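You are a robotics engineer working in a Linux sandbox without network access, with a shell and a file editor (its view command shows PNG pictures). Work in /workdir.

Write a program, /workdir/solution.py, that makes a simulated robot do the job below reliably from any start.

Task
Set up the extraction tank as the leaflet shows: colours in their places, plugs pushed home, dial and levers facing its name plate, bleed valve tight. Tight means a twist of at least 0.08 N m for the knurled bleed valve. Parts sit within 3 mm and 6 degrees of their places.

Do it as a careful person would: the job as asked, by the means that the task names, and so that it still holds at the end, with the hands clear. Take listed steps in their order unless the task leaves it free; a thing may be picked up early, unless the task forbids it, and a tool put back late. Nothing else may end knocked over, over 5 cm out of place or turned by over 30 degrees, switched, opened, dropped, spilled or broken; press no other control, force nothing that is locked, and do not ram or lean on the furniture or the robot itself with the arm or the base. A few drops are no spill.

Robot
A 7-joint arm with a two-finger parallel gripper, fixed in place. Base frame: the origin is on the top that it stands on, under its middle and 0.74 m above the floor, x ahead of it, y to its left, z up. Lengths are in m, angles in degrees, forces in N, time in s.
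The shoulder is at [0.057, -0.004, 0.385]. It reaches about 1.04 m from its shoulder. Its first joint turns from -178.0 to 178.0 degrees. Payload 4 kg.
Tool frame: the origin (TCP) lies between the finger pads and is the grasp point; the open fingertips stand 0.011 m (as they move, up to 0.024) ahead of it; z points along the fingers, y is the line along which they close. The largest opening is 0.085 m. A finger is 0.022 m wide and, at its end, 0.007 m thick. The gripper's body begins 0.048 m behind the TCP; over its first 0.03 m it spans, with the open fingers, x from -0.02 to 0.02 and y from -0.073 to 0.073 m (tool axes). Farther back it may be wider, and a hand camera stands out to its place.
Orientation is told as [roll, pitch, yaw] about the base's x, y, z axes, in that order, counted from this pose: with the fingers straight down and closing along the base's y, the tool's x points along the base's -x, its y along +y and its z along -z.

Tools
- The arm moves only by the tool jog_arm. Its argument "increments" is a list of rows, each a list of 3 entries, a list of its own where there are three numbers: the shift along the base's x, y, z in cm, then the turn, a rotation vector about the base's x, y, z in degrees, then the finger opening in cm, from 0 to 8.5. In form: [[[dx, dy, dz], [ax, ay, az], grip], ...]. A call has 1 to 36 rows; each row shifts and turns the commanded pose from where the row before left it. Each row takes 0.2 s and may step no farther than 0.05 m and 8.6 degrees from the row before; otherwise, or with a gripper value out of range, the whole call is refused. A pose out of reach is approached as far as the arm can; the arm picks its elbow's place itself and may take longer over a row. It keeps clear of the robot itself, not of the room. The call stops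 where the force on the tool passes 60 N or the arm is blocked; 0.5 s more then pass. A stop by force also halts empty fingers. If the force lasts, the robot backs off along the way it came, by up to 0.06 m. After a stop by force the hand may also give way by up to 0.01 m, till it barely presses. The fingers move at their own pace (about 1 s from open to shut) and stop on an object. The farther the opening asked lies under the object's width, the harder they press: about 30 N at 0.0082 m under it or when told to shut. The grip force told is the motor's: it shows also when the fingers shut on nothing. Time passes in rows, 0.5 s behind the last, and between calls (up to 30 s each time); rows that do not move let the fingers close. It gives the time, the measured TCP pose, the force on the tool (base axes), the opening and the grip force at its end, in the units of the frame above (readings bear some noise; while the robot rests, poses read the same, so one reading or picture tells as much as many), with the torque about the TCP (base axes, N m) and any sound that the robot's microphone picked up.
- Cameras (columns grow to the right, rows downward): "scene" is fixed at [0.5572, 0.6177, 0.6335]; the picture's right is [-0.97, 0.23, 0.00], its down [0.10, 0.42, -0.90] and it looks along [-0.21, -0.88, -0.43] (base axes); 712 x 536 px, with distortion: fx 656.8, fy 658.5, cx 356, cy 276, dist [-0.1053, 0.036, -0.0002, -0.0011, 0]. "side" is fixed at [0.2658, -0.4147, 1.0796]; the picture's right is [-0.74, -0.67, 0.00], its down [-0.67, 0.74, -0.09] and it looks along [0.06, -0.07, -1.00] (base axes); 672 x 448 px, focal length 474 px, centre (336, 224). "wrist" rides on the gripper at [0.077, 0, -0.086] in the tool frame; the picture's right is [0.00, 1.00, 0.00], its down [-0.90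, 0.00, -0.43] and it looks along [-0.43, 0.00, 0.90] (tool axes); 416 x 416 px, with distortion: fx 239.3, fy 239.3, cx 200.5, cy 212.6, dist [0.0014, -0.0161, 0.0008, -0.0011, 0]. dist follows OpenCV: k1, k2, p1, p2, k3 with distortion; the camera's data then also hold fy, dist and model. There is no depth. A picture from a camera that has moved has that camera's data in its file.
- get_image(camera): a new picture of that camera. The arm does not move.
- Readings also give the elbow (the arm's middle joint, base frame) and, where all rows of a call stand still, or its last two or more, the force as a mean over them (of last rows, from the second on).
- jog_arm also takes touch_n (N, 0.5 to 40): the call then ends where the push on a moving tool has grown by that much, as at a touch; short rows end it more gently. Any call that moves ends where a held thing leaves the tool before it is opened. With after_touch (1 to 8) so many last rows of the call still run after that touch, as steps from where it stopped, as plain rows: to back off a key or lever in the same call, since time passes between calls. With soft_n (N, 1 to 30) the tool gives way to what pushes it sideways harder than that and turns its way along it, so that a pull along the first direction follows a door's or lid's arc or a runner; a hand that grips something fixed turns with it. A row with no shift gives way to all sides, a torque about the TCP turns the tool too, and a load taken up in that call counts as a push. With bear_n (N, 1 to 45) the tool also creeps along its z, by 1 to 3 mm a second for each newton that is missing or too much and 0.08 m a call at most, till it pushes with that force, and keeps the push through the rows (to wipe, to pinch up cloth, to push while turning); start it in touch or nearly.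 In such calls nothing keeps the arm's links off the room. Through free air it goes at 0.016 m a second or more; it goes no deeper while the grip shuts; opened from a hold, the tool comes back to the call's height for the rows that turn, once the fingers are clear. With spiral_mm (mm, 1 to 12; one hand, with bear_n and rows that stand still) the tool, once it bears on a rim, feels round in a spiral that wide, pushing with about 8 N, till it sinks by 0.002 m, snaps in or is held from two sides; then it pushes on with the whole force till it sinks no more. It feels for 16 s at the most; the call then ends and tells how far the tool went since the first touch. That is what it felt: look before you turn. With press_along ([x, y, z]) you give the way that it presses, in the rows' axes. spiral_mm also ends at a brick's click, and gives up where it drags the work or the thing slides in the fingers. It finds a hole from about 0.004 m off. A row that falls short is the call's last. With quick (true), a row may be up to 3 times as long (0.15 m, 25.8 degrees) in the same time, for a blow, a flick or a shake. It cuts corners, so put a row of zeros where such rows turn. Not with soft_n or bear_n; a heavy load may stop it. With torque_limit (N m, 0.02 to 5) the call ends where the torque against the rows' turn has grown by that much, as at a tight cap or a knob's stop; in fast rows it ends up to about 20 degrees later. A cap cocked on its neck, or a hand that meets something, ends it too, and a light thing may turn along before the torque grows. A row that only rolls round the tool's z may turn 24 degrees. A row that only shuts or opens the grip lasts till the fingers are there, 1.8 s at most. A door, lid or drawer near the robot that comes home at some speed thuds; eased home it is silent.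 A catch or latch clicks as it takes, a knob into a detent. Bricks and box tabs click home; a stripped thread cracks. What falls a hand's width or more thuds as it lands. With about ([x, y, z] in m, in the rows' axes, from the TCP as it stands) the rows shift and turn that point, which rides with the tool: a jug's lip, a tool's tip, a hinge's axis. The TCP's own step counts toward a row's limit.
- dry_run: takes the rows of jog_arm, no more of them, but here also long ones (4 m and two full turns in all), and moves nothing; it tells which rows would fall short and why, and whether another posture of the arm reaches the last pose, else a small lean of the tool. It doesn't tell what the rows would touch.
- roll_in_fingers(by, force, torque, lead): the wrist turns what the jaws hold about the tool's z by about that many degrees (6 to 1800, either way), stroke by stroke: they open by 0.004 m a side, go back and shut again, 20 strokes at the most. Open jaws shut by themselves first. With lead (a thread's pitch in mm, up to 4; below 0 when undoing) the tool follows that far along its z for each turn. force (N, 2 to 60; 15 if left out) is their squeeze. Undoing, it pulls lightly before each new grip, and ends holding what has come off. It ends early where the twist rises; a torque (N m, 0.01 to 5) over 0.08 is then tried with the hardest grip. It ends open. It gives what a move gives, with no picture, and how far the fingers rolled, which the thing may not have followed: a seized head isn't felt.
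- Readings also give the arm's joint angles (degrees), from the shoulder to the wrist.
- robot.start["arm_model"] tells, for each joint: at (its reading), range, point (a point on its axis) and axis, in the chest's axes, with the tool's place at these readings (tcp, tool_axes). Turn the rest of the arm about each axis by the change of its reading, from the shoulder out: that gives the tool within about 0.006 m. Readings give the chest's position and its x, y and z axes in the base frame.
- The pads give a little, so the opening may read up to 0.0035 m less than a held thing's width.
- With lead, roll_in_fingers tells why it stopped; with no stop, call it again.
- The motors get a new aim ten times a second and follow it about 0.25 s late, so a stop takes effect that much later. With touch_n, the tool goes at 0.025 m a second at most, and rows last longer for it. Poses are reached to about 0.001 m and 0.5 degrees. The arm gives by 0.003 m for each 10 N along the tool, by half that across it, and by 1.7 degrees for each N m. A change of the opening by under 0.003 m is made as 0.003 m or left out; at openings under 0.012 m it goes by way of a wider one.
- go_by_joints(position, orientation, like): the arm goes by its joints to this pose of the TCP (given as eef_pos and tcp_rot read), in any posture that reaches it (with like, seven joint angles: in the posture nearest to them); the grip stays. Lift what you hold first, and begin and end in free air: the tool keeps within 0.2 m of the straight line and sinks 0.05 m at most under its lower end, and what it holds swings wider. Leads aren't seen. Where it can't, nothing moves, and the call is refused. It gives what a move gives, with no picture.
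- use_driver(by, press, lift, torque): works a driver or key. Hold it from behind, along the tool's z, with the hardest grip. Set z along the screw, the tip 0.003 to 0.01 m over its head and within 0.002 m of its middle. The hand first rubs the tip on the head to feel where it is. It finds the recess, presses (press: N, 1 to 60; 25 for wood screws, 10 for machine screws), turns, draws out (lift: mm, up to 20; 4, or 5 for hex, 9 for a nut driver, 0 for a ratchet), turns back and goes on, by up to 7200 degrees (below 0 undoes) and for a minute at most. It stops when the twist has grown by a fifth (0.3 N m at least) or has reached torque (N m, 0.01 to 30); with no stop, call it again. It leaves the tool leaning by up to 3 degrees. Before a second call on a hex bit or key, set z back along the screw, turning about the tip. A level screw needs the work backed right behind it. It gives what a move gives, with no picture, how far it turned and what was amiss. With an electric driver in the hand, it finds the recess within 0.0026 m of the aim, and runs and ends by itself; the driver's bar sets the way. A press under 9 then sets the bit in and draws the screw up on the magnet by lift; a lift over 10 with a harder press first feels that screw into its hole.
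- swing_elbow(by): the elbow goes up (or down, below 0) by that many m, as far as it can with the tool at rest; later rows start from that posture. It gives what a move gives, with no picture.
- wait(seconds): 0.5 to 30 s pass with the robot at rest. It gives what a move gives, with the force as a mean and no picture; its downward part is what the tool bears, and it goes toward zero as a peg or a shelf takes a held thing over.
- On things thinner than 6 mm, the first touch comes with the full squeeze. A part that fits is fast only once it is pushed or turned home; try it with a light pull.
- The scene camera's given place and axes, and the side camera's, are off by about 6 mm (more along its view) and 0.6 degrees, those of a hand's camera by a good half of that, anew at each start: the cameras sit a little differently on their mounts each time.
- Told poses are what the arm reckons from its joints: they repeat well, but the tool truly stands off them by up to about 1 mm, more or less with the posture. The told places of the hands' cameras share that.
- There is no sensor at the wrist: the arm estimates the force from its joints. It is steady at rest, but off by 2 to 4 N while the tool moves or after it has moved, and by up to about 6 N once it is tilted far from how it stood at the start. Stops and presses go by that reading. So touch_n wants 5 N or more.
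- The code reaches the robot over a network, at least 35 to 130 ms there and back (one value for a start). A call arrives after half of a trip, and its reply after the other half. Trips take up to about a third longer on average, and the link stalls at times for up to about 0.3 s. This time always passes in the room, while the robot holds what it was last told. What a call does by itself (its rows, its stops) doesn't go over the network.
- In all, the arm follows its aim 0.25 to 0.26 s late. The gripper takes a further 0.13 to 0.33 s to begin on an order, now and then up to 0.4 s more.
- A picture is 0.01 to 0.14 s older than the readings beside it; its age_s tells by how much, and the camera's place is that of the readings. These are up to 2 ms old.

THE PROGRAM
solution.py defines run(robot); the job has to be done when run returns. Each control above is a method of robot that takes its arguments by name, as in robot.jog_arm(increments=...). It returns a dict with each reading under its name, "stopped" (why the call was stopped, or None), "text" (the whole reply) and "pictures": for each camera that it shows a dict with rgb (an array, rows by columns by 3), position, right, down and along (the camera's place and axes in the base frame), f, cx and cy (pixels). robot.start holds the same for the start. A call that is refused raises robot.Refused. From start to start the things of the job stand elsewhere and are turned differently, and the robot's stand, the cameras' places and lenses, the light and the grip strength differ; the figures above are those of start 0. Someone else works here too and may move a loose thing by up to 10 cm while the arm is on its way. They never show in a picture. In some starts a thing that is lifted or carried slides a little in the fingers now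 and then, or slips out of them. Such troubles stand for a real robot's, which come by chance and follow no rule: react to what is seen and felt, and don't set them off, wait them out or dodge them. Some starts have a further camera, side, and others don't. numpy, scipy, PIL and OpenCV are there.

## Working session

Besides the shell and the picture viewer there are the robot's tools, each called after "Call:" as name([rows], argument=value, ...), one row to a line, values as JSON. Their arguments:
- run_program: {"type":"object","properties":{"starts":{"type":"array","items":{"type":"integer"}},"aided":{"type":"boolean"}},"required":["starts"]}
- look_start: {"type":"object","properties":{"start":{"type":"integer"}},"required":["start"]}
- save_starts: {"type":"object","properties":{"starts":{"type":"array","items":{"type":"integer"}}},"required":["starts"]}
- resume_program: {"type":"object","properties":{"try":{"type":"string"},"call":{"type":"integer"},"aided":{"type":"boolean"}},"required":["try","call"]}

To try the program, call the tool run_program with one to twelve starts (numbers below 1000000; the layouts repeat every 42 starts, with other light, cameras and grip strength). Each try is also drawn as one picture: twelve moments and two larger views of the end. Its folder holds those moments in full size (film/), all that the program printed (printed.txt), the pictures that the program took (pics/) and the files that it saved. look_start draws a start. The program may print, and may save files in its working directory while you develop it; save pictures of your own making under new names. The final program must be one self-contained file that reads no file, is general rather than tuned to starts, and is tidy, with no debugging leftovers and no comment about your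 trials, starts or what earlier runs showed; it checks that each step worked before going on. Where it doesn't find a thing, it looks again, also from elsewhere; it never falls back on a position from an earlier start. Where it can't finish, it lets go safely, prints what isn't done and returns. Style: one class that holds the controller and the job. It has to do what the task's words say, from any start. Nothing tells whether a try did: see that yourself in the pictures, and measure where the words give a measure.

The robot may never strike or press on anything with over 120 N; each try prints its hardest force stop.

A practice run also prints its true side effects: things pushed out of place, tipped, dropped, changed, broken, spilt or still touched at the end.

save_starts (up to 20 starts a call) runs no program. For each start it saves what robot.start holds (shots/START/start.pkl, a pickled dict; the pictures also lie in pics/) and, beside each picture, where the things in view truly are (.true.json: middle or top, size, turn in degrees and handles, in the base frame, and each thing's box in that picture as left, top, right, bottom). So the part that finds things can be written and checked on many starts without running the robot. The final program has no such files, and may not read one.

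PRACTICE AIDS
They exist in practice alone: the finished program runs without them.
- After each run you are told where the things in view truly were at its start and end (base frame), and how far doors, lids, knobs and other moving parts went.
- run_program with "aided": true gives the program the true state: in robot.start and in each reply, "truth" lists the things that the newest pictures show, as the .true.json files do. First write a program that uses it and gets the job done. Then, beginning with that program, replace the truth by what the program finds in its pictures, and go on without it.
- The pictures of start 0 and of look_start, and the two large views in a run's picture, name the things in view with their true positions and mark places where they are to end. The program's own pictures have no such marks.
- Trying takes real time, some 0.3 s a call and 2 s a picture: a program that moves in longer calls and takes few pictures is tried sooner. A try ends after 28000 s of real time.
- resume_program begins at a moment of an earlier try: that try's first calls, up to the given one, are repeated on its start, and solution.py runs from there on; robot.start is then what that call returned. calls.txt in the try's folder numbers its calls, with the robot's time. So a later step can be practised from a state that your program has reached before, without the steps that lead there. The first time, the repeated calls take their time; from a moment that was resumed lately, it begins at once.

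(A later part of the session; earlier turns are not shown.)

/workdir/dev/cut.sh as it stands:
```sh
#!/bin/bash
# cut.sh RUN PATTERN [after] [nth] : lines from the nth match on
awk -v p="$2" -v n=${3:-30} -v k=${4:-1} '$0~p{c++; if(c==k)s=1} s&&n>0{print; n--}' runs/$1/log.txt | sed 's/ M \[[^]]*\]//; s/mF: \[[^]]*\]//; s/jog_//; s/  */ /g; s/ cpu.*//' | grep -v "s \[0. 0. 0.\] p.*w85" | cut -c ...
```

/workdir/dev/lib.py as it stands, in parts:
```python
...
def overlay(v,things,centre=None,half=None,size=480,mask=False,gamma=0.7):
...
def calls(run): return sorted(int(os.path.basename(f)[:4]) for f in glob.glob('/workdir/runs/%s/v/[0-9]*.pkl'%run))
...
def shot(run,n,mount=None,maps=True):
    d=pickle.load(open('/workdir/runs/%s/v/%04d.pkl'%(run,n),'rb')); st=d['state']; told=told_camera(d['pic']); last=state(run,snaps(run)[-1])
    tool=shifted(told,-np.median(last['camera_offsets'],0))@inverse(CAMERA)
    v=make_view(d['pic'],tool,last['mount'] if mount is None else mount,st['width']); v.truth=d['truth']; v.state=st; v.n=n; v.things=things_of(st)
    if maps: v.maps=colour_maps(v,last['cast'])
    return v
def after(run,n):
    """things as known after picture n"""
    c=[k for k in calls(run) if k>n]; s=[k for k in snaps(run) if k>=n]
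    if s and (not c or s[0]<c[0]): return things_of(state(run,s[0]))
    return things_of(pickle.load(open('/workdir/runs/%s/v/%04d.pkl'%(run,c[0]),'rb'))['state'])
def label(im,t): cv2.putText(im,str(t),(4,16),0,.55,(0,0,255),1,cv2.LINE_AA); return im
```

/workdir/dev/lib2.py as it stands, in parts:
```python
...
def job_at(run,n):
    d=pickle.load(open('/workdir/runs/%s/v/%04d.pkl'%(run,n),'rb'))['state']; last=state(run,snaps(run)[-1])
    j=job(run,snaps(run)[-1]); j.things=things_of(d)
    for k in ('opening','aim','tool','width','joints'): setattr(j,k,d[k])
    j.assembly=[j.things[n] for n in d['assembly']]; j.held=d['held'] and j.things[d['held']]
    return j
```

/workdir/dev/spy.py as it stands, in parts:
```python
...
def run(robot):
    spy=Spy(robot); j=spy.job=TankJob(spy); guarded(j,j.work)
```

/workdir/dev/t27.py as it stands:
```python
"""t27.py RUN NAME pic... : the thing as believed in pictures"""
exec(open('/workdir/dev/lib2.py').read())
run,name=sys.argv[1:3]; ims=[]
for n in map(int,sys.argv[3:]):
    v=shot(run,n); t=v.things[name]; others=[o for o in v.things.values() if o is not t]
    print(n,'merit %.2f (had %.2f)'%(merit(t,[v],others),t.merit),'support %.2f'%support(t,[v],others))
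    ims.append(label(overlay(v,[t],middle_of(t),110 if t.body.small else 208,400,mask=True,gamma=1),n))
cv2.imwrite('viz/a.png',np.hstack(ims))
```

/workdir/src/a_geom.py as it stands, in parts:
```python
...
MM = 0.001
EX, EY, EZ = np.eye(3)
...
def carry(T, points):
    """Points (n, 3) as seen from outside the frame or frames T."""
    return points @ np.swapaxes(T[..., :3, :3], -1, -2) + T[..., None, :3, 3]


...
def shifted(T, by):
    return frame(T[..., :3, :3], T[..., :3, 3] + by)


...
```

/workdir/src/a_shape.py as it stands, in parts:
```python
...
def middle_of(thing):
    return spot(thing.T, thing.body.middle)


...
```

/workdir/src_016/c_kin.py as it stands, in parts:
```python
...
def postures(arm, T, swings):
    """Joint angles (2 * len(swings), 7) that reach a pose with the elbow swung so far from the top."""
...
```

```bash
cd /workdir; python dev/t27.py 026_start8 "stopcock 3" 621 623 627 2>&1 | tail -3; for r in 1 27 34 36; do grep -B9 "take False" runs/026_start$r/log.txt | grep -v "search\|touch_up" | sed 's/ M \[[^]]*\]//; s/mF: \[[^]]*\]//; s/jog_//; s/  */ /g' | grep -v "0. 0. [14]0\.\]" | cut -c1-130 | grep -v "^--" | awk '/choose|confirm|touch=|take|g[1-9]/' ; done
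```

```text
    v=shot(run,n); t=v.things[name]; others=[o for o in v.things.values() if o is not t]
  File "<string>", line 52, in shot
FileNotFoundError: [Errno 2] No such file or directory: '/workdir/runs/026_start8/v/0621.pkl'
 confirm 552 stopcock 2 3 True 1.06 err [ 0.2 -0.1 1.4] tilt 90/90 yaw -77.2/-78.0
 555 1230s [ 0. 0. -15.] touch=10 p [364.2 165.6 32.6] F [ 0.9 -0.4 3. ] w43.7 g0 
 556 1232s [0. 0. 0.] p [364.8 165.6 33.3] F [2.9 0.3 5.8] w27.1 g18 
 take False
 confirm 566 stopcock 2 3 True 1.06 err [0.2 0.3 2. ] tilt 92/90 yaw -68.3/-76.0
 569 1260s [ 0. 0. -15.] touch=10 p [358.6 164.7 33. ] F [-0.8 -1.4 1.7] w42.7 g0 
 570 1262s [0. 0. 0.] p [359.1 165.3 33.5] F [-1. -1.5 1.7] w25.9 g1 
 take False
 confirm 289 stopcock 1 3 True 1.14 err [-0.2 0.3 0.2] tilt 90/90 yaw 162.3/161.0
 292 790s [ 0. 0. -15.] touch=10 p [270.2 296.3 31.9] F [1.3 0.5 0.3] w43.7 g0 
 293 792s [0. 0. 0.] p [270.2 296.2 32.9] F [ 1.4 -0.9 3.1] w26.9 g1 
 take False
 confirm 492 stopcock 1 3 True 1.05 err [ 0.8 1.4 -0.2] tilt 88/90 yaw -170.7/-178.0
 495 1084s [ 0. 0. -15.] touch=10 p [ 334.4 -183.2 23.7] F [-0.5 1. 0.7] w34.0 g0 
 496 1086s [0. 0. 0.] p [ 335.6 -183.2 28.8] F [ 0.7 2.2 12.4] w18.9 g17 
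 take False
 confirm 634 stopcock 2 3 True 1.08 err [-0.6 1.5 0.3] tilt 90/90 yaw 21.5/23.0
 637 1380s [ 0. 0. -15.] touch=10 p [525.3 38.1 28.7] F [0.3 1.8 0.5] w34.5 g0 
 638 1381s [0. 0. 0.] p [525.1 37.6 31.3] F [-2.1 -0.4 6.6] w15.6 g7 
 take False
 confirm 648 stopcock 2 3 True 1.13 err [ 0.2 0.4 -0.1] tilt 90/90 yaw 24.3/23.0
 651 1414s [ 0. 0. -15.] touch=10 p [529.6 39.3 28. ] F [-0.3 1.3 -0.7] w34.7 g0 
 652 1415s [0. 0. 0.] p [529. 38.8 30.9] F [-2.2 -0.2 5.2] w16.8 g5 
 take False
 confirm 415 stopcock 1 3 True 1.15 err [-0.3 0.4 1. ] tilt 90/90 yaw 119.4/111.0
 418 946s [ 0. 0. -15.] touch=10 p [406.3 24.2 32. ] F [1.4 0.1 1.5] w42.7 g0 
 419 947s [0. 0. 0.] p [406.3 23.9 33.4] F [0.8 0.6 3. ] w26.9 g2 
 take False
```

```bash
cd /workdir; cat > dev/t28.py <<'E'
"""t28.py RUN:pic:name[:half] ... : thing as believed after the picture"""
exec(open('/workdir/dev/lib2.py').read())
ims=[]
for s in sys.argv[1:]:
    run,n,name,*h=s.split(':'); n=max(c for c in calls(run) if c<=int(n)); v=shot(run,n); th=after(run,n); t=th[name]
    low=carry(t.T,t.body.points)[:,2].min()
    ims.append(label(overlay(v,[t],middle_of(t),int(h[0]) if h else 70,320,gamma=0.8),'%s %d low %.1f'%(run[-7:],n,low/MM)))
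while len(ims)%4 and len(ims)>4: ims.append(0*ims[0])
cv2.imwrite('viz/a.png',np.vstack([np.hstack(ims[k:k+4]) for k in range(0,len(ims),4)]))
E
python dev/t28.py "026_start1:552:stopcock 2" "026_start27:289:stopcock 1" "026_start36:415:stopcock 1" "026_start8:627:stopcock 3" "026_start34:492:stopcock 1" "026_start34:634:stopcock 2" "026_start34:648:stopcock 2" "026_start8:623:stopcock 3"; grep -h "choose stopcock.*w35\|choose stopcock.*flat\|take" runs/026*/log.txt | grep -A1 "choose stopcock" | grep -v "^--" | paste - - | cut -c1-140
```

```text
 choose stopcock 1 flat -> ground cost 18.7 w26.0 pick0 place1 cam- tip [-6.2 -7.8 13.8]	 take True
 choose stopcock 1 flat -> board cost 26.1 w26.0 pick45 place45 cam- tip [ 0.5 -5.8 16.3]	 take True
 choose stopcock 2  -> ground cost 29.5 w35.0 pick0 place0 cam+ tip [ 0.9  3.4 17.5]	 take False
 choose stopcock 2  -> ground cost 31.3 w35.0 pick2 place0 cam- tip [ 0.9  3.3 17.5]	 take False
 choose stopcock 2  -> ground cost 34.5 w35.0 pick30 place30 cam+ tip [ 0.1 11.9 17.7]	 take True
 choose stopcock 2 flat -> board cost 28.7 w26.0 pick45 place45 cam- tip [ 1.1 -5.4 19.8]	 take True
 choose stopcock 2 flat -> board cost 29.1 w26.0 pick15 place74 cam+ tip [-3.9 -7.1 20.2]	 take True
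 choose stopcock 2 flat -> board cost 30.9 w26.0 pick45 place45 cam+ tip [ 1.7 -5.4 19.8]	 take True
 choose stopcock 1 flat -> board cost 33.0 w26.0 pick45 place46 cam- tip [ 1.8 -5.1 19.8]	 take True
 choose stopcock 2 flat -> ground cost 18.1 w26.0 pick15 place17 cam- tip [-2.4 -6.6  9.6]	 take True
 choose stopcock 2 flat -> board cost 31.6 w26.0 pick45 place46 cam+ tip [ 2.  -5.3 19.8]	 take True
 choose stopcock 3 flat -> board cost 40.5 w26.0 pick15 place75 cam+ tip [-2.7 -6.7 20.7]	 take True
 choose stopcock 1 flat -> board cost 32.5 w26.0 pick15 place76 cam+ tip [-4.  -7.  23.5]	 take True
 choose stopcock 2 flat -> board cost 31.3 w26.0 pick45 place46 cam+ tip [ 1.7 -5.5 18.3]	 take True
 choose stopcock 1  -> ground cost 32.8 w35.0 pick0 place0 cam+ tip [ 1.   0.3 17.5]	 take False
 choose stopcock 1  -> ground cost 34.9 w35.0 pick30 place30 cam- tip [-1.1  3.8 17.5]	 take True
 choose stopcock 1 flat -> board cost 30.8 w26.0 pick45 place45 cam+ tip [ 1.8 -5.4 19.8]	 take True
 choose stopcock 2 flat -> board cost 36.9 w26.0 pick15 place76 cam+ tip [ 3.7 -7.  20.7]	 take True
 choose stopcock 1 flat -> ground cost 11.4 w26.0 pick0 place2 cam- tip [-6.  -7.7 13.8]	 take False
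 choose stopcock 1 flat -> ground cost 6.3 w26.0 pick0 place1 cam- tip [-6.1 -7.9 17.2]	 take True
 choose stopcock 1 flat -> board cost 35.3 w26.0 pick30 place60 cam- tip [-0.6 -6.1 20.2]	 take True
 choose stopcock 2 flat -> ground cost 22.8 w26.0 pick15 place16 cam+ tip [-2.7 -6.7  9.6]	 take True
 choose stopcock 2 flat -> board cost 25.5 w26.0 pick45 place44 cam- tip [ 0.6 -5.8 18.5]	 take True
 choose stopcock 1  -> ground cost 36.6 w35.0 pick0 place0 cam- tip [ 0.8  3.  17.5]	 take False
 choose stopcock 1  -> ground cost 35.7 w35.0 pick15 place15 cam- tip [-1.8  3.  17.5]	 take True
 choose stopcock 1 flat -> ground cost 9.9 w26.0 pick0 place0 cam+ tip [-6.2 -7.9 21.3]	 take True
 choose stopcock 1 flat -> board cost 30.0 w26.0 pick60 place32 cam- tip [ 2.6 -5.5 14.4]	 take True
 choose stopcock 2  -> ground cost 24.7 w35.0 pick0 place0 cam+ tip [-4.8  2.4 17.5]	 take True
 choose stopcock 2 flat -> board cost 29.4 w26.0 pick45 place44 cam+ tip [ 1.2 -5.8 18.5]	 take True
 choose stopcock 1 flat -> board cost 30.2 w26.0 pick45 place49 cam+ tip [ 0.7 -5.9 18.2]	 take True
 choose stopcock 2  -> ground cost 21.1 w35.0 pick0 place0 cam- tip [-3.9 -1.1 17.5]	 take True
 choose stopcock 2 flat -> board cost 28.4 w26.0 pick45 place43 cam- tip [ 1.8 -5.4 18.5]	 take True
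 choose stopcock 3  -> ground cost 34.2 w35.0 pick15 place15 cam+ tip [ 1.1  3.8 17.5]	 take False
 choose stopcock 3  -> ground cost 42.2 w35.0 pick1 place0 cam- tip [ 0.7 -0.7 17.5]	 take False
 choose stopcock 3  -> ground cost 36.5 w35.0 pick0 place0 cam- tip [-0.1 -0.1 17.5]	 take False
```

View /workdir/viz/a.png

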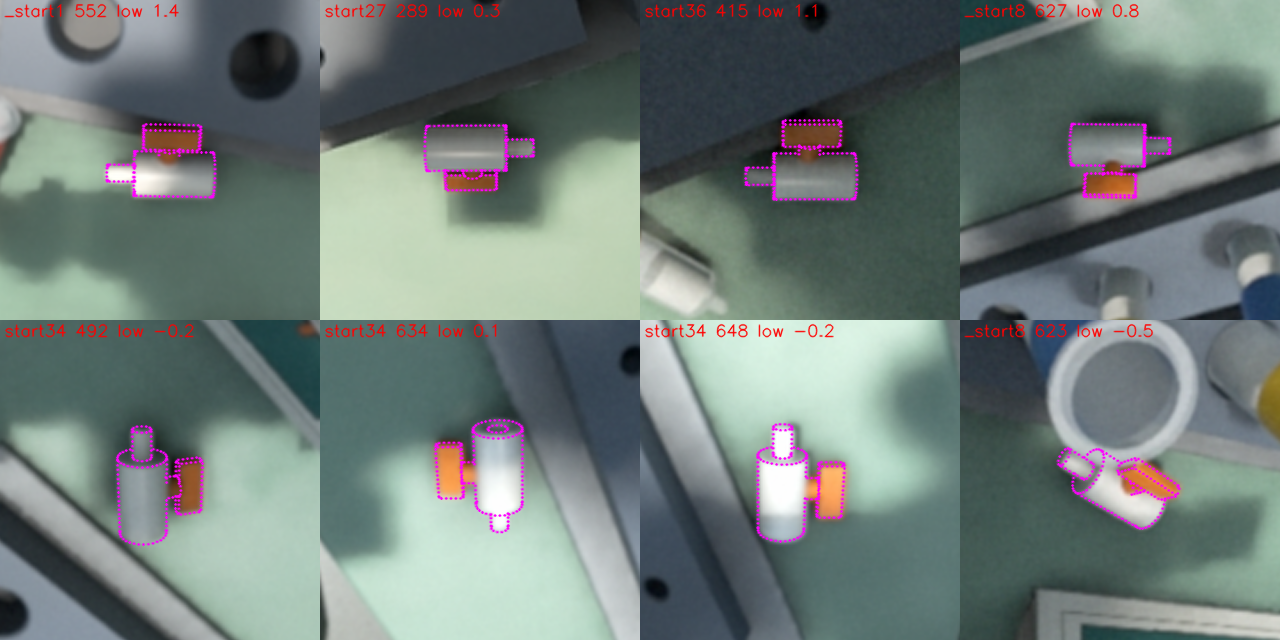

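```bash
cd /workdir; cat src/a_shape.py | sed -n 1,187p; cat src/b_cam.py
```

```text
# ---------------------------------------------------------------- shapes (mm)

def box_lines(b):
    x0, x1, y0, y1, z0, z1 = b
    ring = [(x0, y0), (x1, y0), (x1, y1), (x0, y1)]
    lines = [((*ring[k], z), (*ring[k - 1], z)) for z in (z1, z0) for k in range(4)]
    return lines + [((*c, z0), (*c, z1)) for c in ring]


def across(axis):
    a = unit(np.cross(axis, EX if abs(axis[0]) < 0.9 else EY))
    return a, np.cross(axis, a)


def stations(a, b, pitch):
    a, b = np.asarray(a, float), np.asarray(b, float)
    n = max(1, round(np.linalg.norm(b - a) / pitch))
    return a + (np.arange(n)[:, None] + 0.5) / n * (b - a)


def field(xs, ys, zs):
    return np.stack(np.meshgrid(xs, ys, zs), -1).reshape(-1, 3)


def post(r, z0, z1, colour=None, x=0, y=0):
    return (x, y, z0), (x, y, z1), r, colour


def rim_lines(x, y, z):
    return box_lines((-x, x, -y, y, z, z))[:4]


def skin_of(boxes, rods, pitch):
    """Patches of the coloured surfaces: rows of place, outward normal times area, and colour."""
    patches = []
    for *box, colour in boxes:
        low, high = np.reshape(box, (3, 2)).T
        for k in range(3):
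            i, j = (k + 1) % 3, (k + 2) % 3
            us, vs = (stations([low[m]], [high[m]], pitch)[:, 0] for m in (i, j))
            area = (high - low)[i] * (high - low)[j] / len(us) / len(vs)
            patches += [(np.roll([level, u, v], k), sign * area * np.eye(3)[k], colour)
                        for level, sign in ((low[k], -1), (high[k], 1)) for u in us for v in vs]
    for a, b, r, colour in rods:
        axis, centres = unit(np.subtract(b, a)), stations(a, b, pitch)
        angles = stations([0], [2 * np.pi], min(pitch / r, 1.0))
        outward = np.cos(angles) * across(axis)[0] + np.sin(angles) * across(axis)[1]
        area = 2 * np.pi * r * np.linalg.norm(np.subtract(b, a)) / len(centres) / len(angles)
        patches += [(c + r * n, area * n, colour) for c in centres for n in outward]
        patches += [(end + 0.7 * r * n, sign * np.pi * r * r / len(angles) * axis, colour)
                    for end, sign in ((a, -1), (b, 1)) for n in outward]
    return patches


def shape(boxes=(), rods=(), holes=(), lines=(), glass=(), patches=(), pitch=1.5, **facts):
    """A body made of coloured boxes and rods, with holes (x, y, floor, top, radius), lines and patches."""
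    body = SimpleNamespace(
        boxes=np.array([b[:6] for b in boxes], float).reshape(-1, 3, 2) * MM,
        glass=np.array(glass, float).reshape(-1, 3, 2) * MM,
        holes=np.array(holes, float).reshape(-1, 5) * MM,
        rods=[(np.array(a) * MM, np.array(b) * MM, r * MM) for a, b, r, _ in rods], pitch=pitch * MM, **facts)
    rings = [(np.array([x, y, top]), EZ, r) for x, y, _, top, r in holes]
    rings += [(np.array(end), unit(np.subtract(b, a)), r) for a, b, r, _ in rods for end in (a, b)]
    points, tangents = [], []
    for a, b in list(lines) + [line for box in boxes for line in box_lines(box[:6])]:
        points.append(stations(a, b, pitch))
        tangents.append(np.tile(unit(np.subtract(b, a)), (len(points[-1]), 1)))
    for centre, axis, r in rings:
        angle = stations([0], [2 * np.pi], min(pitch, 2.0) / r)
        a, b = across(axis)
        points.append(centre + r * (np.cos(angle) * a + np.sin(angle) * b))
        tangents.append(np.cos(angle) * b - np.sin(angle) * a)
    body.points, body.tangents = np.concatenate(points) * MM, np.concatenate(tangents)
    body.middle = (body.points.min(0) + body.points.max(0)) / 2
    body.size = np.linalg.norm(body.points - body.middle, axis=1).max()
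    extent = np.concatenate([body.points, *np.swapaxes(body.glass, 1, 2)])
    body.corners = field(*zip(extent.min(0), extent.max(0)))
    skin = [p for p in skin_of(boxes, rods, max(6, body.size / MM / 5))
            if p[2] and distance_to(body, (p[0] + 0.2 * unit(p[1])) * MM) > 0] + list(patches)
    body.paint = SimpleNamespace(points=np.array([p[0] for p in skin]) * MM, normals=np.array([p[1] for p in skin]),
                                 colours=np.array([p[2] for p in skin]))
    return body


def make_thing(body, T, name=None):
    """A body at a pose; merit tells how well the pictures show it there, and fast that it is pushed or screwed home.

    While it is held, in_hand is its pose in the tool's frame, hold the way it is gripped, imprint how
    it looked then and hung the way in which its weight last pulled.
    """
    return SimpleNamespace(body=body, T=T, name=name, merit=0, fast=False, in_hand=None, hold=None, imprint=None, hung=None)


def middle_of(thing):
    return spot(thing.T, thing.body.middle)


def stands(thing):
    return thing.T[2, 2] > 0.85


def blocked(body, points, eye, skin=0.3 * MM):
    """Which points the body hides from the eye (all in the body's frame)."""
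    d = eye - points
    d = np.where(np.abs(d) < 1e-9, 1e-9, d)
    hit = np.zeros(len(points), bool)
    for box in body.boxes:
        t0, t1 = (box[:, 0] + skin - points) / d, (box[:, 1] - skin - points) / d
        hit |= np.maximum(np.minimum(t0, t1).max(1), 0) < np.minimum(np.maximum(t0, t1).min(1), 1)
    for a, b, r in body.rods:
        axis, length = unit(b - a), np.linalg.norm(b - a)
        h, dh = (points - a) @ axis, d @ axis + 1e-12
        o, e = points - a - h[:, None] * axis, d - dh[:, None] * axis
        A, B = np.sum(e * e, 1) + 1e-12, np.sum(o * e, 1)
        disc = B * B - A * (np.sum(o * o, 1) - (r - skin) ** 2)
        root = np.sqrt(np.maximum(disc, 0))
        t0, t1 = (skin - h) / dh, (length - skin - h) / dh
        enter = np.maximum(np.maximum((-B - root) / A, np.minimum(t0, t1)), 0)
        hit |= (disc > 0) & (enter < np.minimum(np.minimum((root - B) / A, np.maximum(t0, t1)), 1))
    return hit


def outline(body, eye):
    """Points and tangents of all edges of the body, with the flanks of its rods as seen from the eye."""
    points, tangents = [body.points], [body.tangents]
    for a, b, r in body.rods:
        axis = unit(b - a)
        out = eye - a - ((eye - a) @ axis) * axis
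        c = min(r / (np.linalg.norm(out) + 1e-9), 1)
        line = stations(a, b, min(body.pitch, 1.5 * MM))
        for sign in (-1, 1):
            points.append(line + r * (c * unit(out) + sign * np.sqrt(1 - c * c) * np.cross(axis, unit(out))))
            tangents.append(np.tile(axis, (len(line), 1)))
    return np.concatenate(points), np.concatenate(tangents)


def distance_to(body, points, hollow=False):
    """Signed distance of points (..., 3) from the body, in its frame; its holes count if it is hollow."""
    best = np.full(points.shape[:-1], 1.0)
    for box in [*body.boxes, *body.glass]:
        q = np.abs(points - box.mean(1)) - (box[:, 1] - box[:, 0]) / 2
        best = np.minimum(best, np.linalg.norm(np.maximum(q, 0), axis=-1) + np.minimum(q.max(-1), 0))
    for a, b, r in body.rods:
        axis, o = unit(b - a), points - (a + b) / 2
        h = o @ axis
        dr = np.sqrt(np.maximum(np.sum(o * o, -1) - h * h, 0)) - r
        dh = np.abs(h) - np.linalg.norm(b - a) / 2
        best = np.minimum(best, np.hypot(np.maximum(dr, 0), np.maximum(dh, 0)) + np.minimum(np.maximum(dr, dh), 0))
    for x, y, floor, _, r in body.holes if hollow else ():
        best = np.maximum(best, np.minimum(r - np.hypot(points[..., 0] - x, points[..., 1] - y), points[..., 2] - floor))
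    return best


def apart(thing, other):
    """The width of the gap between two things."""
    return distance_to(other.body, carry(inverse(other.T) @ thing.T, thing.body.points)).min()


def finger_reach(width):
    """How far the fingertips stand ahead of the TCP at an opening."""
    return np.sqrt(0.0575 ** 2 - (width / 2 - 0.0055) ** 2) - 0.033


def hand_blocks(width):
    """The hand at an opening, as eight-cornered blocks in the tool's frame."""
    w, tip = width / MM / 2, finger_reach(width) / MM
    knee = (min(w + 50, 73), -64 - 0.5 * max(w - 15, 0))
    side_views = [
        (11, [(w, tip), (w + 7, tip), (w + 7.5, tip - 7), (w, tip - 7)]),
        (11.5, [(w, tip - 7), (w + 11.5, tip - 9), (w + 13, tip - 35), (w, tip - 35)]),
        (14, [(w + 0.5, tip - 35), (w + 15, tip - 35), (w + 32, tip - 47), (w + 1, tip - 52)]),
        (8, [(w + 18, tip - 52), (w + 32, tip - 47), knee, (knee[0] - 18, knee[1])]),
        (19.5, [(w + 1, tip - 42), (w + 14, tip - 42), (21, -78), (6, -78)]),
        (15, [(30, -76), knee, (knee[0] - 5, knee[1] - 20), (30, -96)])]
    blocks = [[(x, s * y, z) for x in (-half, half) for y, z in quad]
              for half, quad in side_views for s in (-1, 1)]
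    profiles = [
        (23, [(-15, -48), (15, -48), (15, -75), (-15, -75)]),
        (38, [(-20, -72), (20, -72), (38, -100), (-38, -100)]),
        (19, [(-55, -79), (-28, -79), (-28, -126), (-55, -126)]),
        (23, [(62, -97), (89, -82), (102, -106), (74, -124)]),
        (12, [(36, -116), (66, -102), (74, -118), (36, -134)]),
        (46, [(36, -124), (80, -124), (80, -178), (36, -178)])]
    blocks += [[(x, y, z) for y in (-half, half) for x, z in quad] for half, quad in profiles]
    return np.array(blocks) * MM


# ---------------------------------------------------------------- pictures

CAMERA = frame(axes([-0.4301, 0, 0.9027], EY), [0.077, 0, -0.087])
HUES = {"red": (-8, 20, 0.33), "orange": (-55, 16, 0.42), "yellow": (-87, 15, 0.4),
        "blue": (140, 16, 0.52), "teal": (180, 14, 0.36)}


def lens_of(picture):
    return SimpleNamespace(
        f=np.array([picture["f"], picture.get("fy", picture["f"])], float),
        centre=np.array([picture["cx"], picture["cy"]], float) - 0.5,
        dist=np.array(picture.get("dist", np.zeros(5)), float),
        size=np.array(picture["rgb"].shape[1::-1]))


def told_camera(picture):
    R = axes(picture["along"], picture["right"])
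    return frame(R, picture["position"])


def to_pixels(lens, local):
    """Pixels of points given in the camera's frame; points out of its cone land far outside."""
    z = np.maximum(local[..., 2], 1e-4)
    x, y = local[..., 0] / z, local[..., 1] / z
    r2 = np.minimum(x * x + y * y, 2.0)
    k1, k2, p1, p2, k3 = lens.dist
    gain = 1 + r2 * (k1 + r2 * (k2 + r2 * k3))
    xy, near = x * y, r2 < 2.0
    u = x * gain + near * (2 * p1 * xy + p2 * (r2 + 2 * x * x))
    v = y * gain + near * (p1 * (r2 + 2 * y * y) + 2 * p2 * xy)
    return np.stack([u, v], -1) * lens.f + lens.centre


def project(view, points):
    return to_pixels(view.lens, (points - view.T[:3, 3]) @ view.T[:3, :3])


def rays(view, pixels):
    K = np.diag([*view.lens.f, 1.0])
    K[:2, 2] = view.lens.centre
    flat = cv2.undistortPoints(np.asarray(pixels, float).reshape(-1, 1, 2), K, view.lens.dist)[:, 0]
    return unit(np.c_[flat, np.ones(len(flat))]) @ view.T[:3, :3].T


def sample(image, pixels):
    """Bilinear values of an image at pixels (..., 2); zero outside."""
    flat = np.clip(pixels, -9, 9999).reshape(-1, 2).astype(np.float32)
    grid = np.concatenate([flat, np.zeros((-len(flat) % 1024, 2), np.float32)]).reshape(-1, 1024, 2)
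    if not len(flat):
        return np.zeros(pixels.shape[:-1] + image.shape[2:], image.dtype)
    values = cv2.remap(image, grid, None, cv2.INTER_LINEAR)
    return values.reshape((-1,) + image.shape[2:])[:len(flat)].reshape(pixels.shape[:-1] + image.shape[2:])
```

```bash
cd /workdir; grep -n "choose lid\|grip\|load\|peck\| put\|touch_up\|take" runs/026_start34/log.txt | awk '/choose lid/{s=1} s&&n<40{print;n++}' | cut -d: -f2- | awk '/peck/{printf "%s ",$2; next}{print}' | cut -c1-150; echo;  grep -n "choose lid\|grip\|load\|peck\| put\|touch_up\|take" runs/026_start36/log.txt | awk '/choose lid.*tank/{s=1} s&&n<30{print;n++}' | cut -d: -f2- | awk '/peck/{printf "%s ",$2; next}{print}' | cut -c1-150; echo; dev/cut.sh 026_start34 "install red cart" 30 1 250 | tail -18; grep -h "OFF" runs/026*/log.txt | cut -c1-200
```

```text
 choose lid  -> tank cost 7.7 w26.0 pick15 place15 cam+ tip [-0.3  0.  22. ]
  grip 209 101 err [ 0.8  0.3 -0.9] tilt 0/0 yaw 127.6/128.0
 take True
  touch_up tank [-0.  -0.1] sup 0.62 err [1.  0.6 0. ] tilt 0/0 yaw 30.5/30.0
  load 216 0.83 slid [0. 0. 0.] [0. 0. 0.] err [ 0.2  0.6 -0.1] tilt 0/0 yaw 30.6/31.0
6.6 11.8 10.3 6.6 6.7 11.5 12.2 13.2 10.7 10.7 10.0 6.8 9.6 6.6 13.6 13.9 13.5   load 285 0.80 slid [-1.7  0.1  6.3] [-0.  -1.1 -0.2] err [0.3 1.  0.5
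 put False
 choose lid  -> tank cost 3.3 w26.0 pick15 place16 cam+ tip [ 0.2 -0.2 28.6]
  touch_up tank [ 0.2 -0.4] sup 0.68 err [1.4 0.6 0. ] tilt 0/0 yaw 30.6/30.0
  load 295 0.83 slid [0. 0. 0.] [0. 0. 0.] err [ 0.6  1.2 -0.1] tilt 0/1 yaw 30.7/31.0
4.1 6.1 3.7  put True
  touch_up tank [0.2 0.6] sup 0.59 err [1.6 1.1 0. ] tilt 0/0 yaw 30.7/30.0
  touch_up board [0.3 0.3] sup 0.61 err [ 0.4  1.1 -0.1] tilt 0/0 yaw 135.0/135.0
  grip 331 124 err [ 0.7  0.7 -0.2] tilt 84/81 yaw 152.7/152.0
 take True
  load 340 0.70 slid [0. 0. 0.] [0. 0. 0.] err [-0.3  1.8  0.6] tilt 0/2 yaw 155.2/156.0
  touch_up board [-0.6 -0.6] sup 0.43 err [-0.2  0.5 -0.1] tilt 0/0 yaw 135.1/135.0
6.4 7.7 7.8 

 choose lid  -> tank cost 6.4 w26.0 pick0 place0 cam- tip [ 0. -0. 20.]
  grip 214 173 err [-0.  -0.2  0.3] tilt 0/0 yaw 139.5/139.0
 take True
  touch_up tank [-0.9 -0.3] sup 0.54 err [-0.9 -1.  -0. ] tilt 0/0 yaw -41.3/-41.0
  load 221 0.88 slid [0. 0. 0.] [0. 0. 0.] err [ 0.3 -0.   0.3] tilt 0/0 yaw -41.4/-41.0
5.2 9.6 5.0 5.0 5.2 11.0 10.5 10.7 11.9 10.2 8.1 5.0 11.4 12.0 11.7 11.6 8.7   load 290 0.87 slid [-0.2 -0.   4.8] [ 0.1 -2.  -0.1] err [-0.2  0.8  0.
 put False
 choose lid  -> tank cost 1.5 w26.0 pick1 place2 cam+ tip [ 0.5 -0.1 25.5]
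  touch_up tank [-1.2 -1. ] sup 0.62 err [-0.3 -0.6 -0. ] tilt 0/0 yaw -41.3/-41.0
  load 300 0.89 slid [0. 0. 0.] [0. 0. 0.] err [ 0.5 -0.1 -0.5] tilt 0/0 yaw -41.2/-41.0
0.2  put True
  touch_up tank [0.8 0.8] sup 0.61 err [ 0.5  0.2 -0. ] tilt 0/0 yaw -41.3/-41.0

 791 1699s [0. 0. 0.] p [390.9 98. 29.8] F [0.4 0.6 0.5] w17.9 g31 
 grip 792 107 err [ 0. 0.1 -0.1] tilt 88/88 yaw -71.4/100.0
 take True
 793 1700s [ 0. 0. 12.] p [390.5 98.8 42.4] F [-0.2 1. -1.6] w17.9 g31 
 794 1702s [ 0. 0. 23.] p [390.7 98. 65.2] F [ 0.4 2.4 -0.2] w17.9 g31 
 OFF 797 [-249.1 167.5 266.3] [ 47. 78.5 -0. 129.2 72.3 63.6 152.6] [ 31.8 10. -0.9 124.6 -9.2 93.3 36.9] clock: 1713.7
 797 1714s go_b p [ 91.4 80.9 374. ] F [ 0.3 -0.4 -0.2] w9.7 g0 the upper arm leant on something, up to 29 N heard: thud, thud stopped: the held thing left the tool
 798 1715s [0. 0. 0.] p [ 91.3 80.8 373.9] F [ 0.3 -0.4 -0.2] w25.5 g0 
 799 1716s [ 0. 0. 10.] p [ 91.2 80.4 384.1] F [-0.7 0.4 -0.5] w25.5 g0 
 800 1717s [ 0. 0. 40.] p [ 92.1 80.7 424.5] F [-0.8 0.1 0.5] w25.5 g0 
 HUNT red cartridge
 LOOK FAILED (array([0.1, 0.1, 0. ]), 0.3)
 LOOK FAILED (array([0.1, 0.1, 0. ]), 0.3)
 LOOK FAILED (array([0.1, 0.1, 0. ]), 0.3)
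 search 801 red cartridge 0 False 
 LOOK FAILED (array([0.3, 0.1, 0. ]), 0.3)
 LOOK FAILED (array([0.3, 0.1, 0. ]), 0.3)
 search 801 red cartridge 0 False 
  OFF 235 [ -2.1  -0.1 -10.4] [   6.9   72.5    5.2   21.   -30.9   71.2 -118.7] [   6.5   72.8    2.8   22.   -28.7   70.4 -118.5] clock: 518.3
  OFF 43 [-2.2 -1.3 -6.3] [-11.6  75.   -0.   26.2  37.2  47.1 -57.1] [-11.8  75.2   0.4  26.5  36.7  46.8 -56.9] clock: 125.9
  OFF 476 [-86.3 -66.5  15.2] [  45.6   82.9   11.2   70.2   39.8   86.  -153.2] [  27.    59.     9.7   96.3   20.4   61.  -107.2] clock: 1023.7
  OFF 400 [ 126.6 -111.5   32.1] [  78.9   49.    -0.   118.4  -56.5   18.4 -145.6] [ 60.8  44.2 -16.2 121.8  35.5  29.5 -76.2] clock: 992.1
  OFF 546 [ 26.9 -13.5  -7.1] [ 50.1  44.9  -0.  123.1  55.7  66.4  11.2] [ 32.7  45.5  -5.  107.6  45.1  73.3  19.7] clock: 1185.8
  OFF 797 [-249.1  167.5  266.3] [ 47.   78.5  -0.  129.2  72.3  63.6 152.6] [ 31.8  10.   -0.9 124.6  -9.2  93.3  36.9] clock: 1713.7
  OFF 208 [ 3.8 -0.  21.1] [  63.1   49.7   -0.   114.1   48.4   27.2 -142.6] [  62.7   47.    -0.3  113.7   45.2   30.1 -138.8] clock: 455.7
```

```bash
cd /workdir; cat > dev/t26.py <<'E'
exec(open('/workdir/dev/lib2.py').read())
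np.set_printoptions(precision=1,suppress=True,linewidth=200)
run='026_start34'
k=job_at(run,792); print(k.joints,k.arm.shoulder,k.arm.range.tolist())
k.aim=shifted(k.aim,0.035*EZ)
q=postures(k.arm,k.aim,np.arange(-60,61,2)); k.joints=q[np.abs(q-k.joints).sum(1).argmin()]; print(k.joints)
E
OMP_NUM_THREADS=1 python dev/t26.py; sed -n 790,798p runs/026_start34/calls.txt; dev/cut.sh 026_start34 "install red cart" 16 1 200; ls runs/026_start34/ runs/026_start34/film
```

```text
[  30.3   54.2   19.2  139.1 -148.2   29.4  -33. ] [0.1 0.  0.4] [[-175.0, 175.0], [-126.0, 126.0], [-175.0, 175.0], [2.0, 145.0], [-175.0, 175.0], [-117.0, 117.0], [-175.0, 175.0]]
[  28.4   46.9   16.5  139.4 -146.8   22.1  -32.9]
790 1697.5 s jog_arm
791 1698.9 s jog_arm
792 1699.0 s get_image
793 1700.5 s jog_arm
794 1701.5 s jog_arm
795 1706.9 s go_by_joints
796 1711.0 s go_by_joints
797 1713.7 s go_by_joints
798 1714.9 s jog_arm
SNAP 781 install red cartridge
SNAP 781 locate red cartridge
 search 785 red cartridge 2 False 
 confirm 785 red cartridge 2 True 0.94 err [-0.3 -0. -0.1] tilt 89/88 yaw -71.9/99.0
 touch_up board [-0.3 -0.8] sup 0.61 err [ 0.1 0.1 -0.1] tilt 0/0 yaw 134.8/135.0
 choose red cartridge -> board cost 31.9 w18.6 pick15 place74 cam+ tip [-1. -3.7 51.4]
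 search 787 red cartridge 3 False 
 confirm 787 red cartridge 3 True 0.94 err [-0.5 0.2 -0.4] tilt 88/88 yaw -71.3/99.0
 788 1695s [0. 0. 0.] p [390.7 97.8 79.3] F [ 1.3 0.5 -0.8] w26.9 g0 
 789 1696s [ 0.4 0.3 -34.7] p [390.5 98.9 44.8] F [0.3 0.4 1. ] w26.9 g0 
 790 1698s [ 0. 0. -15.] touch=10 p [391.1 98.2 29.8] F [0.6 0.6 0.1] w26.9 g0 
 791 1699s [0. 0. 0.] p [390.9 98. 29.8] F [0.4 0.6 0.5] w17.9 g31 
 grip 792 107 err [ 0. 0.1 -0.1] tilt 88/88 yaw -71.4/100.0
 take True
 793 1700s [ 0. 0. 12.] p [390.5 98.8 42.4] F [-0.2 1. -1.6] w17.9 g31 
 794 1702s [ 0. 0. 23.] p [390.7 98. 65.2] F [ 0.4 2.4 -0.2] w17.9 g31 
runs/026_start34/:
calls.txt
film
film.png
log.txt
pics
printed.txt
solution.py
v

runs/026_start34/film:
00_0s.png
01_81s.png
02_122s.png
03_195s.png
04_288s.png
05_412s.png
06_517s.png
07_721s.png
08_1052s.png
09_1309s.png
10_1529s.png
11_1732s.png
```

```bash
cd /workdir; grep "choose\|grip\|load\|peck\| put\|touch_up\|take\|install\|sits_at" runs/026_start13/log.txt | awk '/install stopcock 3/{s=1} s&&n<48{print;n++}' | awk '/peck/{printf "%s ",$2; next}{print}' | cut -c1-250; dev/cut.sh 026_start13 "SNAP 6[0-9][0-9] lower" 62 1 | grep -v "peck\|\[0. 0. 0.\]" | grep "touch=8\|-5\.\|goal" | cut -c1-100; grep "mount" runs/026*/log.txt | cut -c1-150
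```

```text
SNAP 584 install stopcock 3 cpu 236
  touch_up board [-0.5 -0.5] sup 0.54 err [ 0.2  0.2 -0.1] tilt 0/0 yaw 135.1/135.0
 choose stopcock 3  -> lid cost 3.9 w14.9 pick1 place0 cam- tip [-0.  -0.  14.5]
  grip 595 51 err [0.6 0.9 0.1] tilt 1/0 yaw -44.7/-45.0
 take True
  touch_up lid [-0.3 -0.6] sup 0.62 err [ 0.2 -0.2  0. ] tilt 0/0 yaw 55.7/56.0
  load 603 0.69 slid [0. 0. 0.] [0. 0. 0.] err [-0.2  0.1  0.6] tilt 0/1 yaw 55.9/56.0
  touch_up lid [-0.4 -0.3] sup 0.47 err [-0.2 -0.5  0. ] tilt 0/0 yaw 55.7/56.0
7.9 9.3 8.1 7.8 8.1 8.0 9.4 9.6 9.7 9.5 9.5 9.6 9.5 9.5 9.3 8.6 9.4 9.6   load 676 0.66 slid [0. 0. 0.] [0. 0. 0.] err [ 0.5 -0.3  0.9] tilt 1/1 yaw 55.8/56.0
 put False
 choose stopcock 3  -> lid cost 1.4 w14.9 pick1 place0 cam- tip [ 0.1 -0.3 14.4]
  touch_up lid [ 0.1 -0.2] sup 0.64 err [1.  0.3 0. ] tilt 0/0 yaw 55.7/56.0
  load 687 0.66 slid [0. 0. 0.] [0. 0. 0.] err [ 0.3 -0.   0. ] tilt 0/1 yaw 55.5/55.0
  touch_up lid [-0.6 -0.2] sup 0.55 err [0.4 0.1 0. ] tilt 0/0 yaw 55.7/56.0
7.7 7.4 8.3 5.7  put True
  touch_up lid [0.1 0.6] sup 0.70 err [ 0.5 -0.3  0. ] tilt 0/0 yaw 55.7/56.0
 sits_at stopcock 3 True 0.90 err [ 0.3 -0.3 -0.3] tilt 0/0 yaw 56.5/56.0 yaw off 0.8
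SNAP 714 install red cartridge cpu 246
 choose red cartridge  -> lid cost 14.5 w18.6 pick45 place44 cam+ tip [ 0.4 -1.3 32.7]
  grip 725 105 err [-0.1  0.1  0.4] tilt 88/88 yaw 128.7/-48.0
 take True
  touch_up lid [-0.8  0.2] sup 0.77 err [-0.3 -0.1  0. ] tilt 0/0 yaw 55.7/56.0
  load 734 0.72 slid [0. 0. 0.] [0. 0. 0.] err [ 0.6 -0.1  0.8] tilt 0/0 yaw 70.7/-36.0
  touch_up lid [-0.1  0. ] sup 0.75 err [-0.4 -0.   0. ] tilt 0/0 yaw 55.7/56.0
6.9 4.5 
 goal [ 772. -100.6 124.9]
 606 1274s [ 0. 0. -25.] touch=8 p [ 772.6 -100.8 132.8] F [-2.3 3.7 4.2] w14.4 g23 hardest press of
 610 1280s [ 0. 0. -25.] touch=8 p [ 774.8 -100.3 134.2] F [-1.1 0.5 5.2] w14.4 g23 hardest press of
 614 1286s [ 0. 0. -25.] touch=8 p [ 773.4 -100.7 133. ] F [2.4 0.6 5.8] w14.4 g23 hardest press of 
 618 1291s [ 0.6 -1.5 -23.6] touch=8 p [ 772.3 -100.1 132.7] F [-0.5 3.5 5.5] w14.4 g22 hardest pres
 622 1297s [ 0. 0. -25.] touch=8 p [ 771.3 -100.5 133. ] F [-0.6 3.3 4.6] w14.4 g23 hardest press of
 626 1303s [ 0. 0. -25.] touch=8 p [ 771.4 -101.1 132.9] F [-0.8 1. 6.4] w14.4 g23 hardest press of 
 630 1309s [ 0. 0. -25.] touch=8 p [ 773.1 -101.7 134.3] F [-0.2 2.1 5.6] w14.4 g23 hardest press of
 634 1314s [ 0. 0. -25.] touch=8 p [ 776.1 -100.2 134.5] F [-0.3 1.3 4.5] w14.4 g23 hardest press of
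 638 1320s [ 0. 0. -25.] touch=8 p [775.4 -98.1 134.6] F [-0.4 2.1 2.6] w14.4 g23 hardest press of b
 642 1326s [ 0. 0. -25.] touch=8 p [770.8 -99. 134.4] F [ 0.6 -0.7 4.4] w14.4 g24 hardest press of b
 646 1331s [ 0. 0. -25.] touch=8 p [773.5 -96.9 134.4] F [-1.4 0.8 4.1] w14.4 g23 hardest press of b
 650 1337s [ 0. 0. -25.] touch=8 p [771.4 -97.5 134.5] F [-2. 1.3 2.5] w14.4 g23 hardest press of ba
runs/026_start1/log.txt:  mount [-0.2 -1.4 -5.7] [0.1, -0.11, -0.16] 6 err [-0.   0.3 -0. ] tilt 0/0 yaw -179.2/-179.0
runs/026_start13/log.txt:  mount [ 1.8 -3.   3.4] [0.07, -0.06, 0.3] 6 err [ 0.1 -0.3 -0.1] tilt 0/0 yaw 135.1/135.0
runs/026_start17/log.txt:  mount [-2.2 -2.8  3.6] [-0.08, 0.14, -0.05] 6 err [ 0.8  0.  -0.1] tilt 0/0 yaw 134.9/135.0
runs/026_start21/log.txt:  mount [-0.1  3.8  0.6] [0.0, -0.02, -0.05] 6 err [-0.5  0.5 -0.1] tilt 0/0 yaw 135.2/135.0
runs/026_start27/log.txt:  mount [ 2.5 -4.8 -3.7] [-0.53, 0.12, 0.08] 6 err [-0.   0.1 -0. ] tilt 0/0 yaw 180.0/-180.0
runs/026_start34/log.txt:  mount [-0.4 -1.1  4. ] [0.31, 0.05, 0.18] 6 err [ 0.3  0.2 -0.1] tilt 0/0 yaw 134.8/135.0
runs/026_start36/log.txt:  mount [-2.4 -1.9 -1.7] [0.02, -0.29, -0.11] 6 err [-0.6  0.2 -0. ] tilt 0/0 yaw 135.1/135.0
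runs/026_start8/log.txt:  mount [ 1.3 -5.4 -6.4] [-0.23, -0.4, -0.02] 6 err [ 0.2 -0.1 -0.1] tilt 0/0 yaw 135.1/135.0
```

```bash
cd /workdir; grep "choose\|  grip\|load\|peck\|touch_up [lr]\|goal\|touch=8" runs/026_start1/log.txt | awk '/choose blue tube/{s=1} s{print}' | awk '/touch=8/{match($0,/p \[[^]]*\]/); p=substr($0,RSTART,RLENGTH); next} /peck/{printf "%s %s; ",$2,p; next}{print}' | sed 's/  */ /g' | grep -A7 "> [lr][ia]" | grep -v "^--" | cut -c1-260 | head -48
```

```text
 choose blue tube -> rack cost 4.0 w18.0 pick0 place0 cam+ tip [-0. -0. 31.5]
 grip 165 103 err [-0.2 0.1 1.5] tilt 0/0 yaw 12.4/26.0
 touch_up rack [0.3 1. ] sup 0.74 err [ 0.2 1. -0. ] tilt 0/0 yaw -116.3/-116.0
 load 174 0.83 slid [0. 0. 0.] [0. 0. 0.] err [-0.9 -0.1 2. ] tilt 0/0 yaw 18.9/32.0
 touch_up rack [-0.1 0.2] sup 0.64 err [ 0.1 1.2 -0. ] tilt 0/0 yaw -116.3/-116.0
 goal [575.9 318.2 69.5]
24.8 p [576.1 318.2 94.3]; 25.2 p [576.9 317.9 94.7]; 25.9 p [576.5 319.4 95.4]; 25.7 p [575.8 319.1 95.2]; 1.5 p [574.1 318.8 71. ]; touch_up rack [-0. 0.7] sup 0.40 err [ 0.6 0.2 -0. ] tilt 0/0 yaw -116.8/-117.0
 choose none
7.1 p [410. 399.1 74. ]; 7.6 p [411.7 398.5 74.5]; -2.1 p [410.4 400.3 64.8]; choose gauge -> lid cost 4.7 w19.8 pick2 place0 cam+ tip [ 4. 0. 44.]
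 grip 355 28 err [-0.4 -0.2 -0.3] tilt 3/0 yaw 16.3/17.0
 touch_up lid [-0.6 0.6] sup 0.61 err [-0.6 0.2 -0. ] tilt 0/0 yaw -116.5/-117.0
 load 363 0.67 slid [0. 0. 0.] [0. 0. 0.] err [-0.5 0.2 0.5] tilt 0/3 yaw -116.5/-116.0
 touch_up lid [ 0.1 -0. ] sup 0.61 err [-0.6 0.2 -0. ] tilt 0/0 yaw -116.5/-117.0
 goal [651.3 399.2 153.1]
8.7 p [651.5 398.3 161.8]; 9.7 p [652.8 398.6 162.8]; 10.6 p [652. 401. 163.7]; 10.9 p [649.9 400.7 164. ]; 1.5 p [650. 398.3 154.6]; touch_up lid [-0.5 -0.1] sup 0.67 err [-1.1 0.1 -0. ] tilt 0/0 yaw -116.4/-116.0
 choose valve -> lid cost 7.1 w25.4 pick3 place0 cam- tip [-0. 0. 15.5]
 grip 407 63 err [-1.1 0.7 1.2] tilt 2/0 yaw -179.2/-179.0
 touch_up lid [-0.4 0.5] sup 0.69 err [-1.4 0.6 -0. ] tilt 0/0 yaw -116.5/-116.0
 load 415 0.78 slid [0. 0. 0.] [0. 0. 0.] err [-1.4 0.7 1.8] tilt 0/2 yaw -176.7/-177.0
 touch_up lid [-0. 0.2] sup 0.62 err [-1.5 0.8 -0. ] tilt 0/0 yaw -116.5/-116.0
 goal [593.8 285.9 124.8]
4.9 p [594.5 285. 129.7]; touch_up lid [ 0.3 -1.5] sup 0.48 err [-0.3 0.1 -0. ] tilt 0/0 yaw -116.1/-116.0
 choose stopcock 1 flat -> ground cost 18.7 w26.0 pick0 place1 cam- tip [-6.2 -7.8 13.8]
5.6 p [323.4 285.1 54.2]; 5.7 p [326.4 285.1 54.3]; 5.6 p [324.8 286.9 54.2]; -2.3 p [322.5 286.4 46.3]; choose stopcock 1 -> lid cost 5.7 w14.9 pick1 place0 cam- tip [ 0. 0. 14.5]
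 grip 507 52 err [-0.3 -0. 0.5] tilt 1/0 yaw 121.6/121.0
 touch_up lid [ 0.8 -0.6] sup 0.75 err [ 0.5 -0.5 -0. ] tilt 0/0 yaw -116.2/-116.0
 load 515 0.66 slid [0. 0. 0.] [0. 0. 0.] err [-0.3 0.1 0.9] tilt 0/1 yaw -116.2/-117.0
 touch_up lid [ 0.3 -0.4] sup 0.73 err [ 0.8 -0.9 -0. ] tilt 0/0 yaw -116.2/-116.0
 goal [615. 398.3 125.5]
8.2 p [614.9 399.1 133.7]; 9.2 p [616.5 398.5 134.7]; 8.3 p [615.8 399.9 133.8]; 6.7 p [614.8 400. 132.2]; touch_up lid [0.1 0.9] sup 0.49 err [-0.1 -1. -0. ] tilt 0/0 yaw -116.3/-116.0
 choose stopcock 2 -> ground cost 29.5 w35.0 pick0 place0 cam+ tip [ 0.9 3.4 17.5]
4.5 p [317.5 334.6 56.4]; 5.6 p [319.5 333.7 57.5]; 4.7 p [317.4 336. 56.6]; -1.5 p [316.4 335.7 50.4]; choose stopcock 2 -> lid cost 5.1 w14.9 pick1 place0 cam- tip [ 0. -0. 14.5]
 grip 652 47 err [0.1 0.1 0.4] tilt 1/1 yaw 144.2/144.0
 touch_up lid [-0.8 1.3] sup 0.63 err [-0.9 0.3 -0. ] tilt 0/0 yaw -116.4/-116.0
 load 660 0.66 slid [0. 0. 0.] [0. 0. 0.] err [-0.7 0.5 1.3] tilt 0/0 yaw -116.2/-117.0
 touch_up lid [0.2 0.2] sup 0.59 err [-0.7 0.5 -0. ] tilt 0/0 yaw -116.4/-116.0
 goal [594.3 359.5 125.2]
8.3 p [595.1 358.9 133.5]; 8.6 p [595.2 359.2 133.8]; 9.5 p [594.8 361.3 134.7]; 9.2 p [594.3 360.7 134.4]; 9.5 p [592. 359.7 134.7]; 6.1 p [593.6 358.8 131.3]; touch_up lid [ 0.7 -1.7] sup 0.65 err [-1.1 0.8 -0. ] tilt 0/0 yaw -116.3/-117.0
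 choose stopcock 3 -> lid cost 4.2 w14.9 pick0 place0 cam+ tip [ 0. -0. 14.5]
 grip 707 39 err [0.2 0.3 0.6] tilt 0/0 yaw 1.0/1.0
 touch_up lid [ 0.4 -0.5] sup 0.69 err [-0.7 0.3 -0. ] tilt 0/0 yaw -116.5/-117.0
 load 715 0.61 slid [0. 0. 0.] [0. 0. 0.] err [-0.6 -0.5 1.2] tilt 0/0 yaw -116.5/-117.0
 touch_up lid [ 0.5 -0.2] sup 0.77 err [-0.2 0.1 -0. ] tilt 0/0 yaw -116.5/-117.0
 goal [575.6 315.7 125.9]
6.8 p [575.4 316.2 132.7]; touch_up lid [0.5 1. ] sup 0.70 err [ 0.3 0.1 -0. ] tilt 0/0 yaw -116.4/-116.0
 choose red cartridge -> lid cost 13.5 w18.6 pick45 place37 cam- tip [-0.1 -1.2 26.9]
 grip 744 134 err [-0.4 0.8 1.7] tilt 81/82 yaw 166.3/-162.0
 touch_up lid [ 0.2 -0.6] sup 0.60 err [ 0.5 -0.5 -0. ] tilt 0/0 yaw -116.5/-116.0
```

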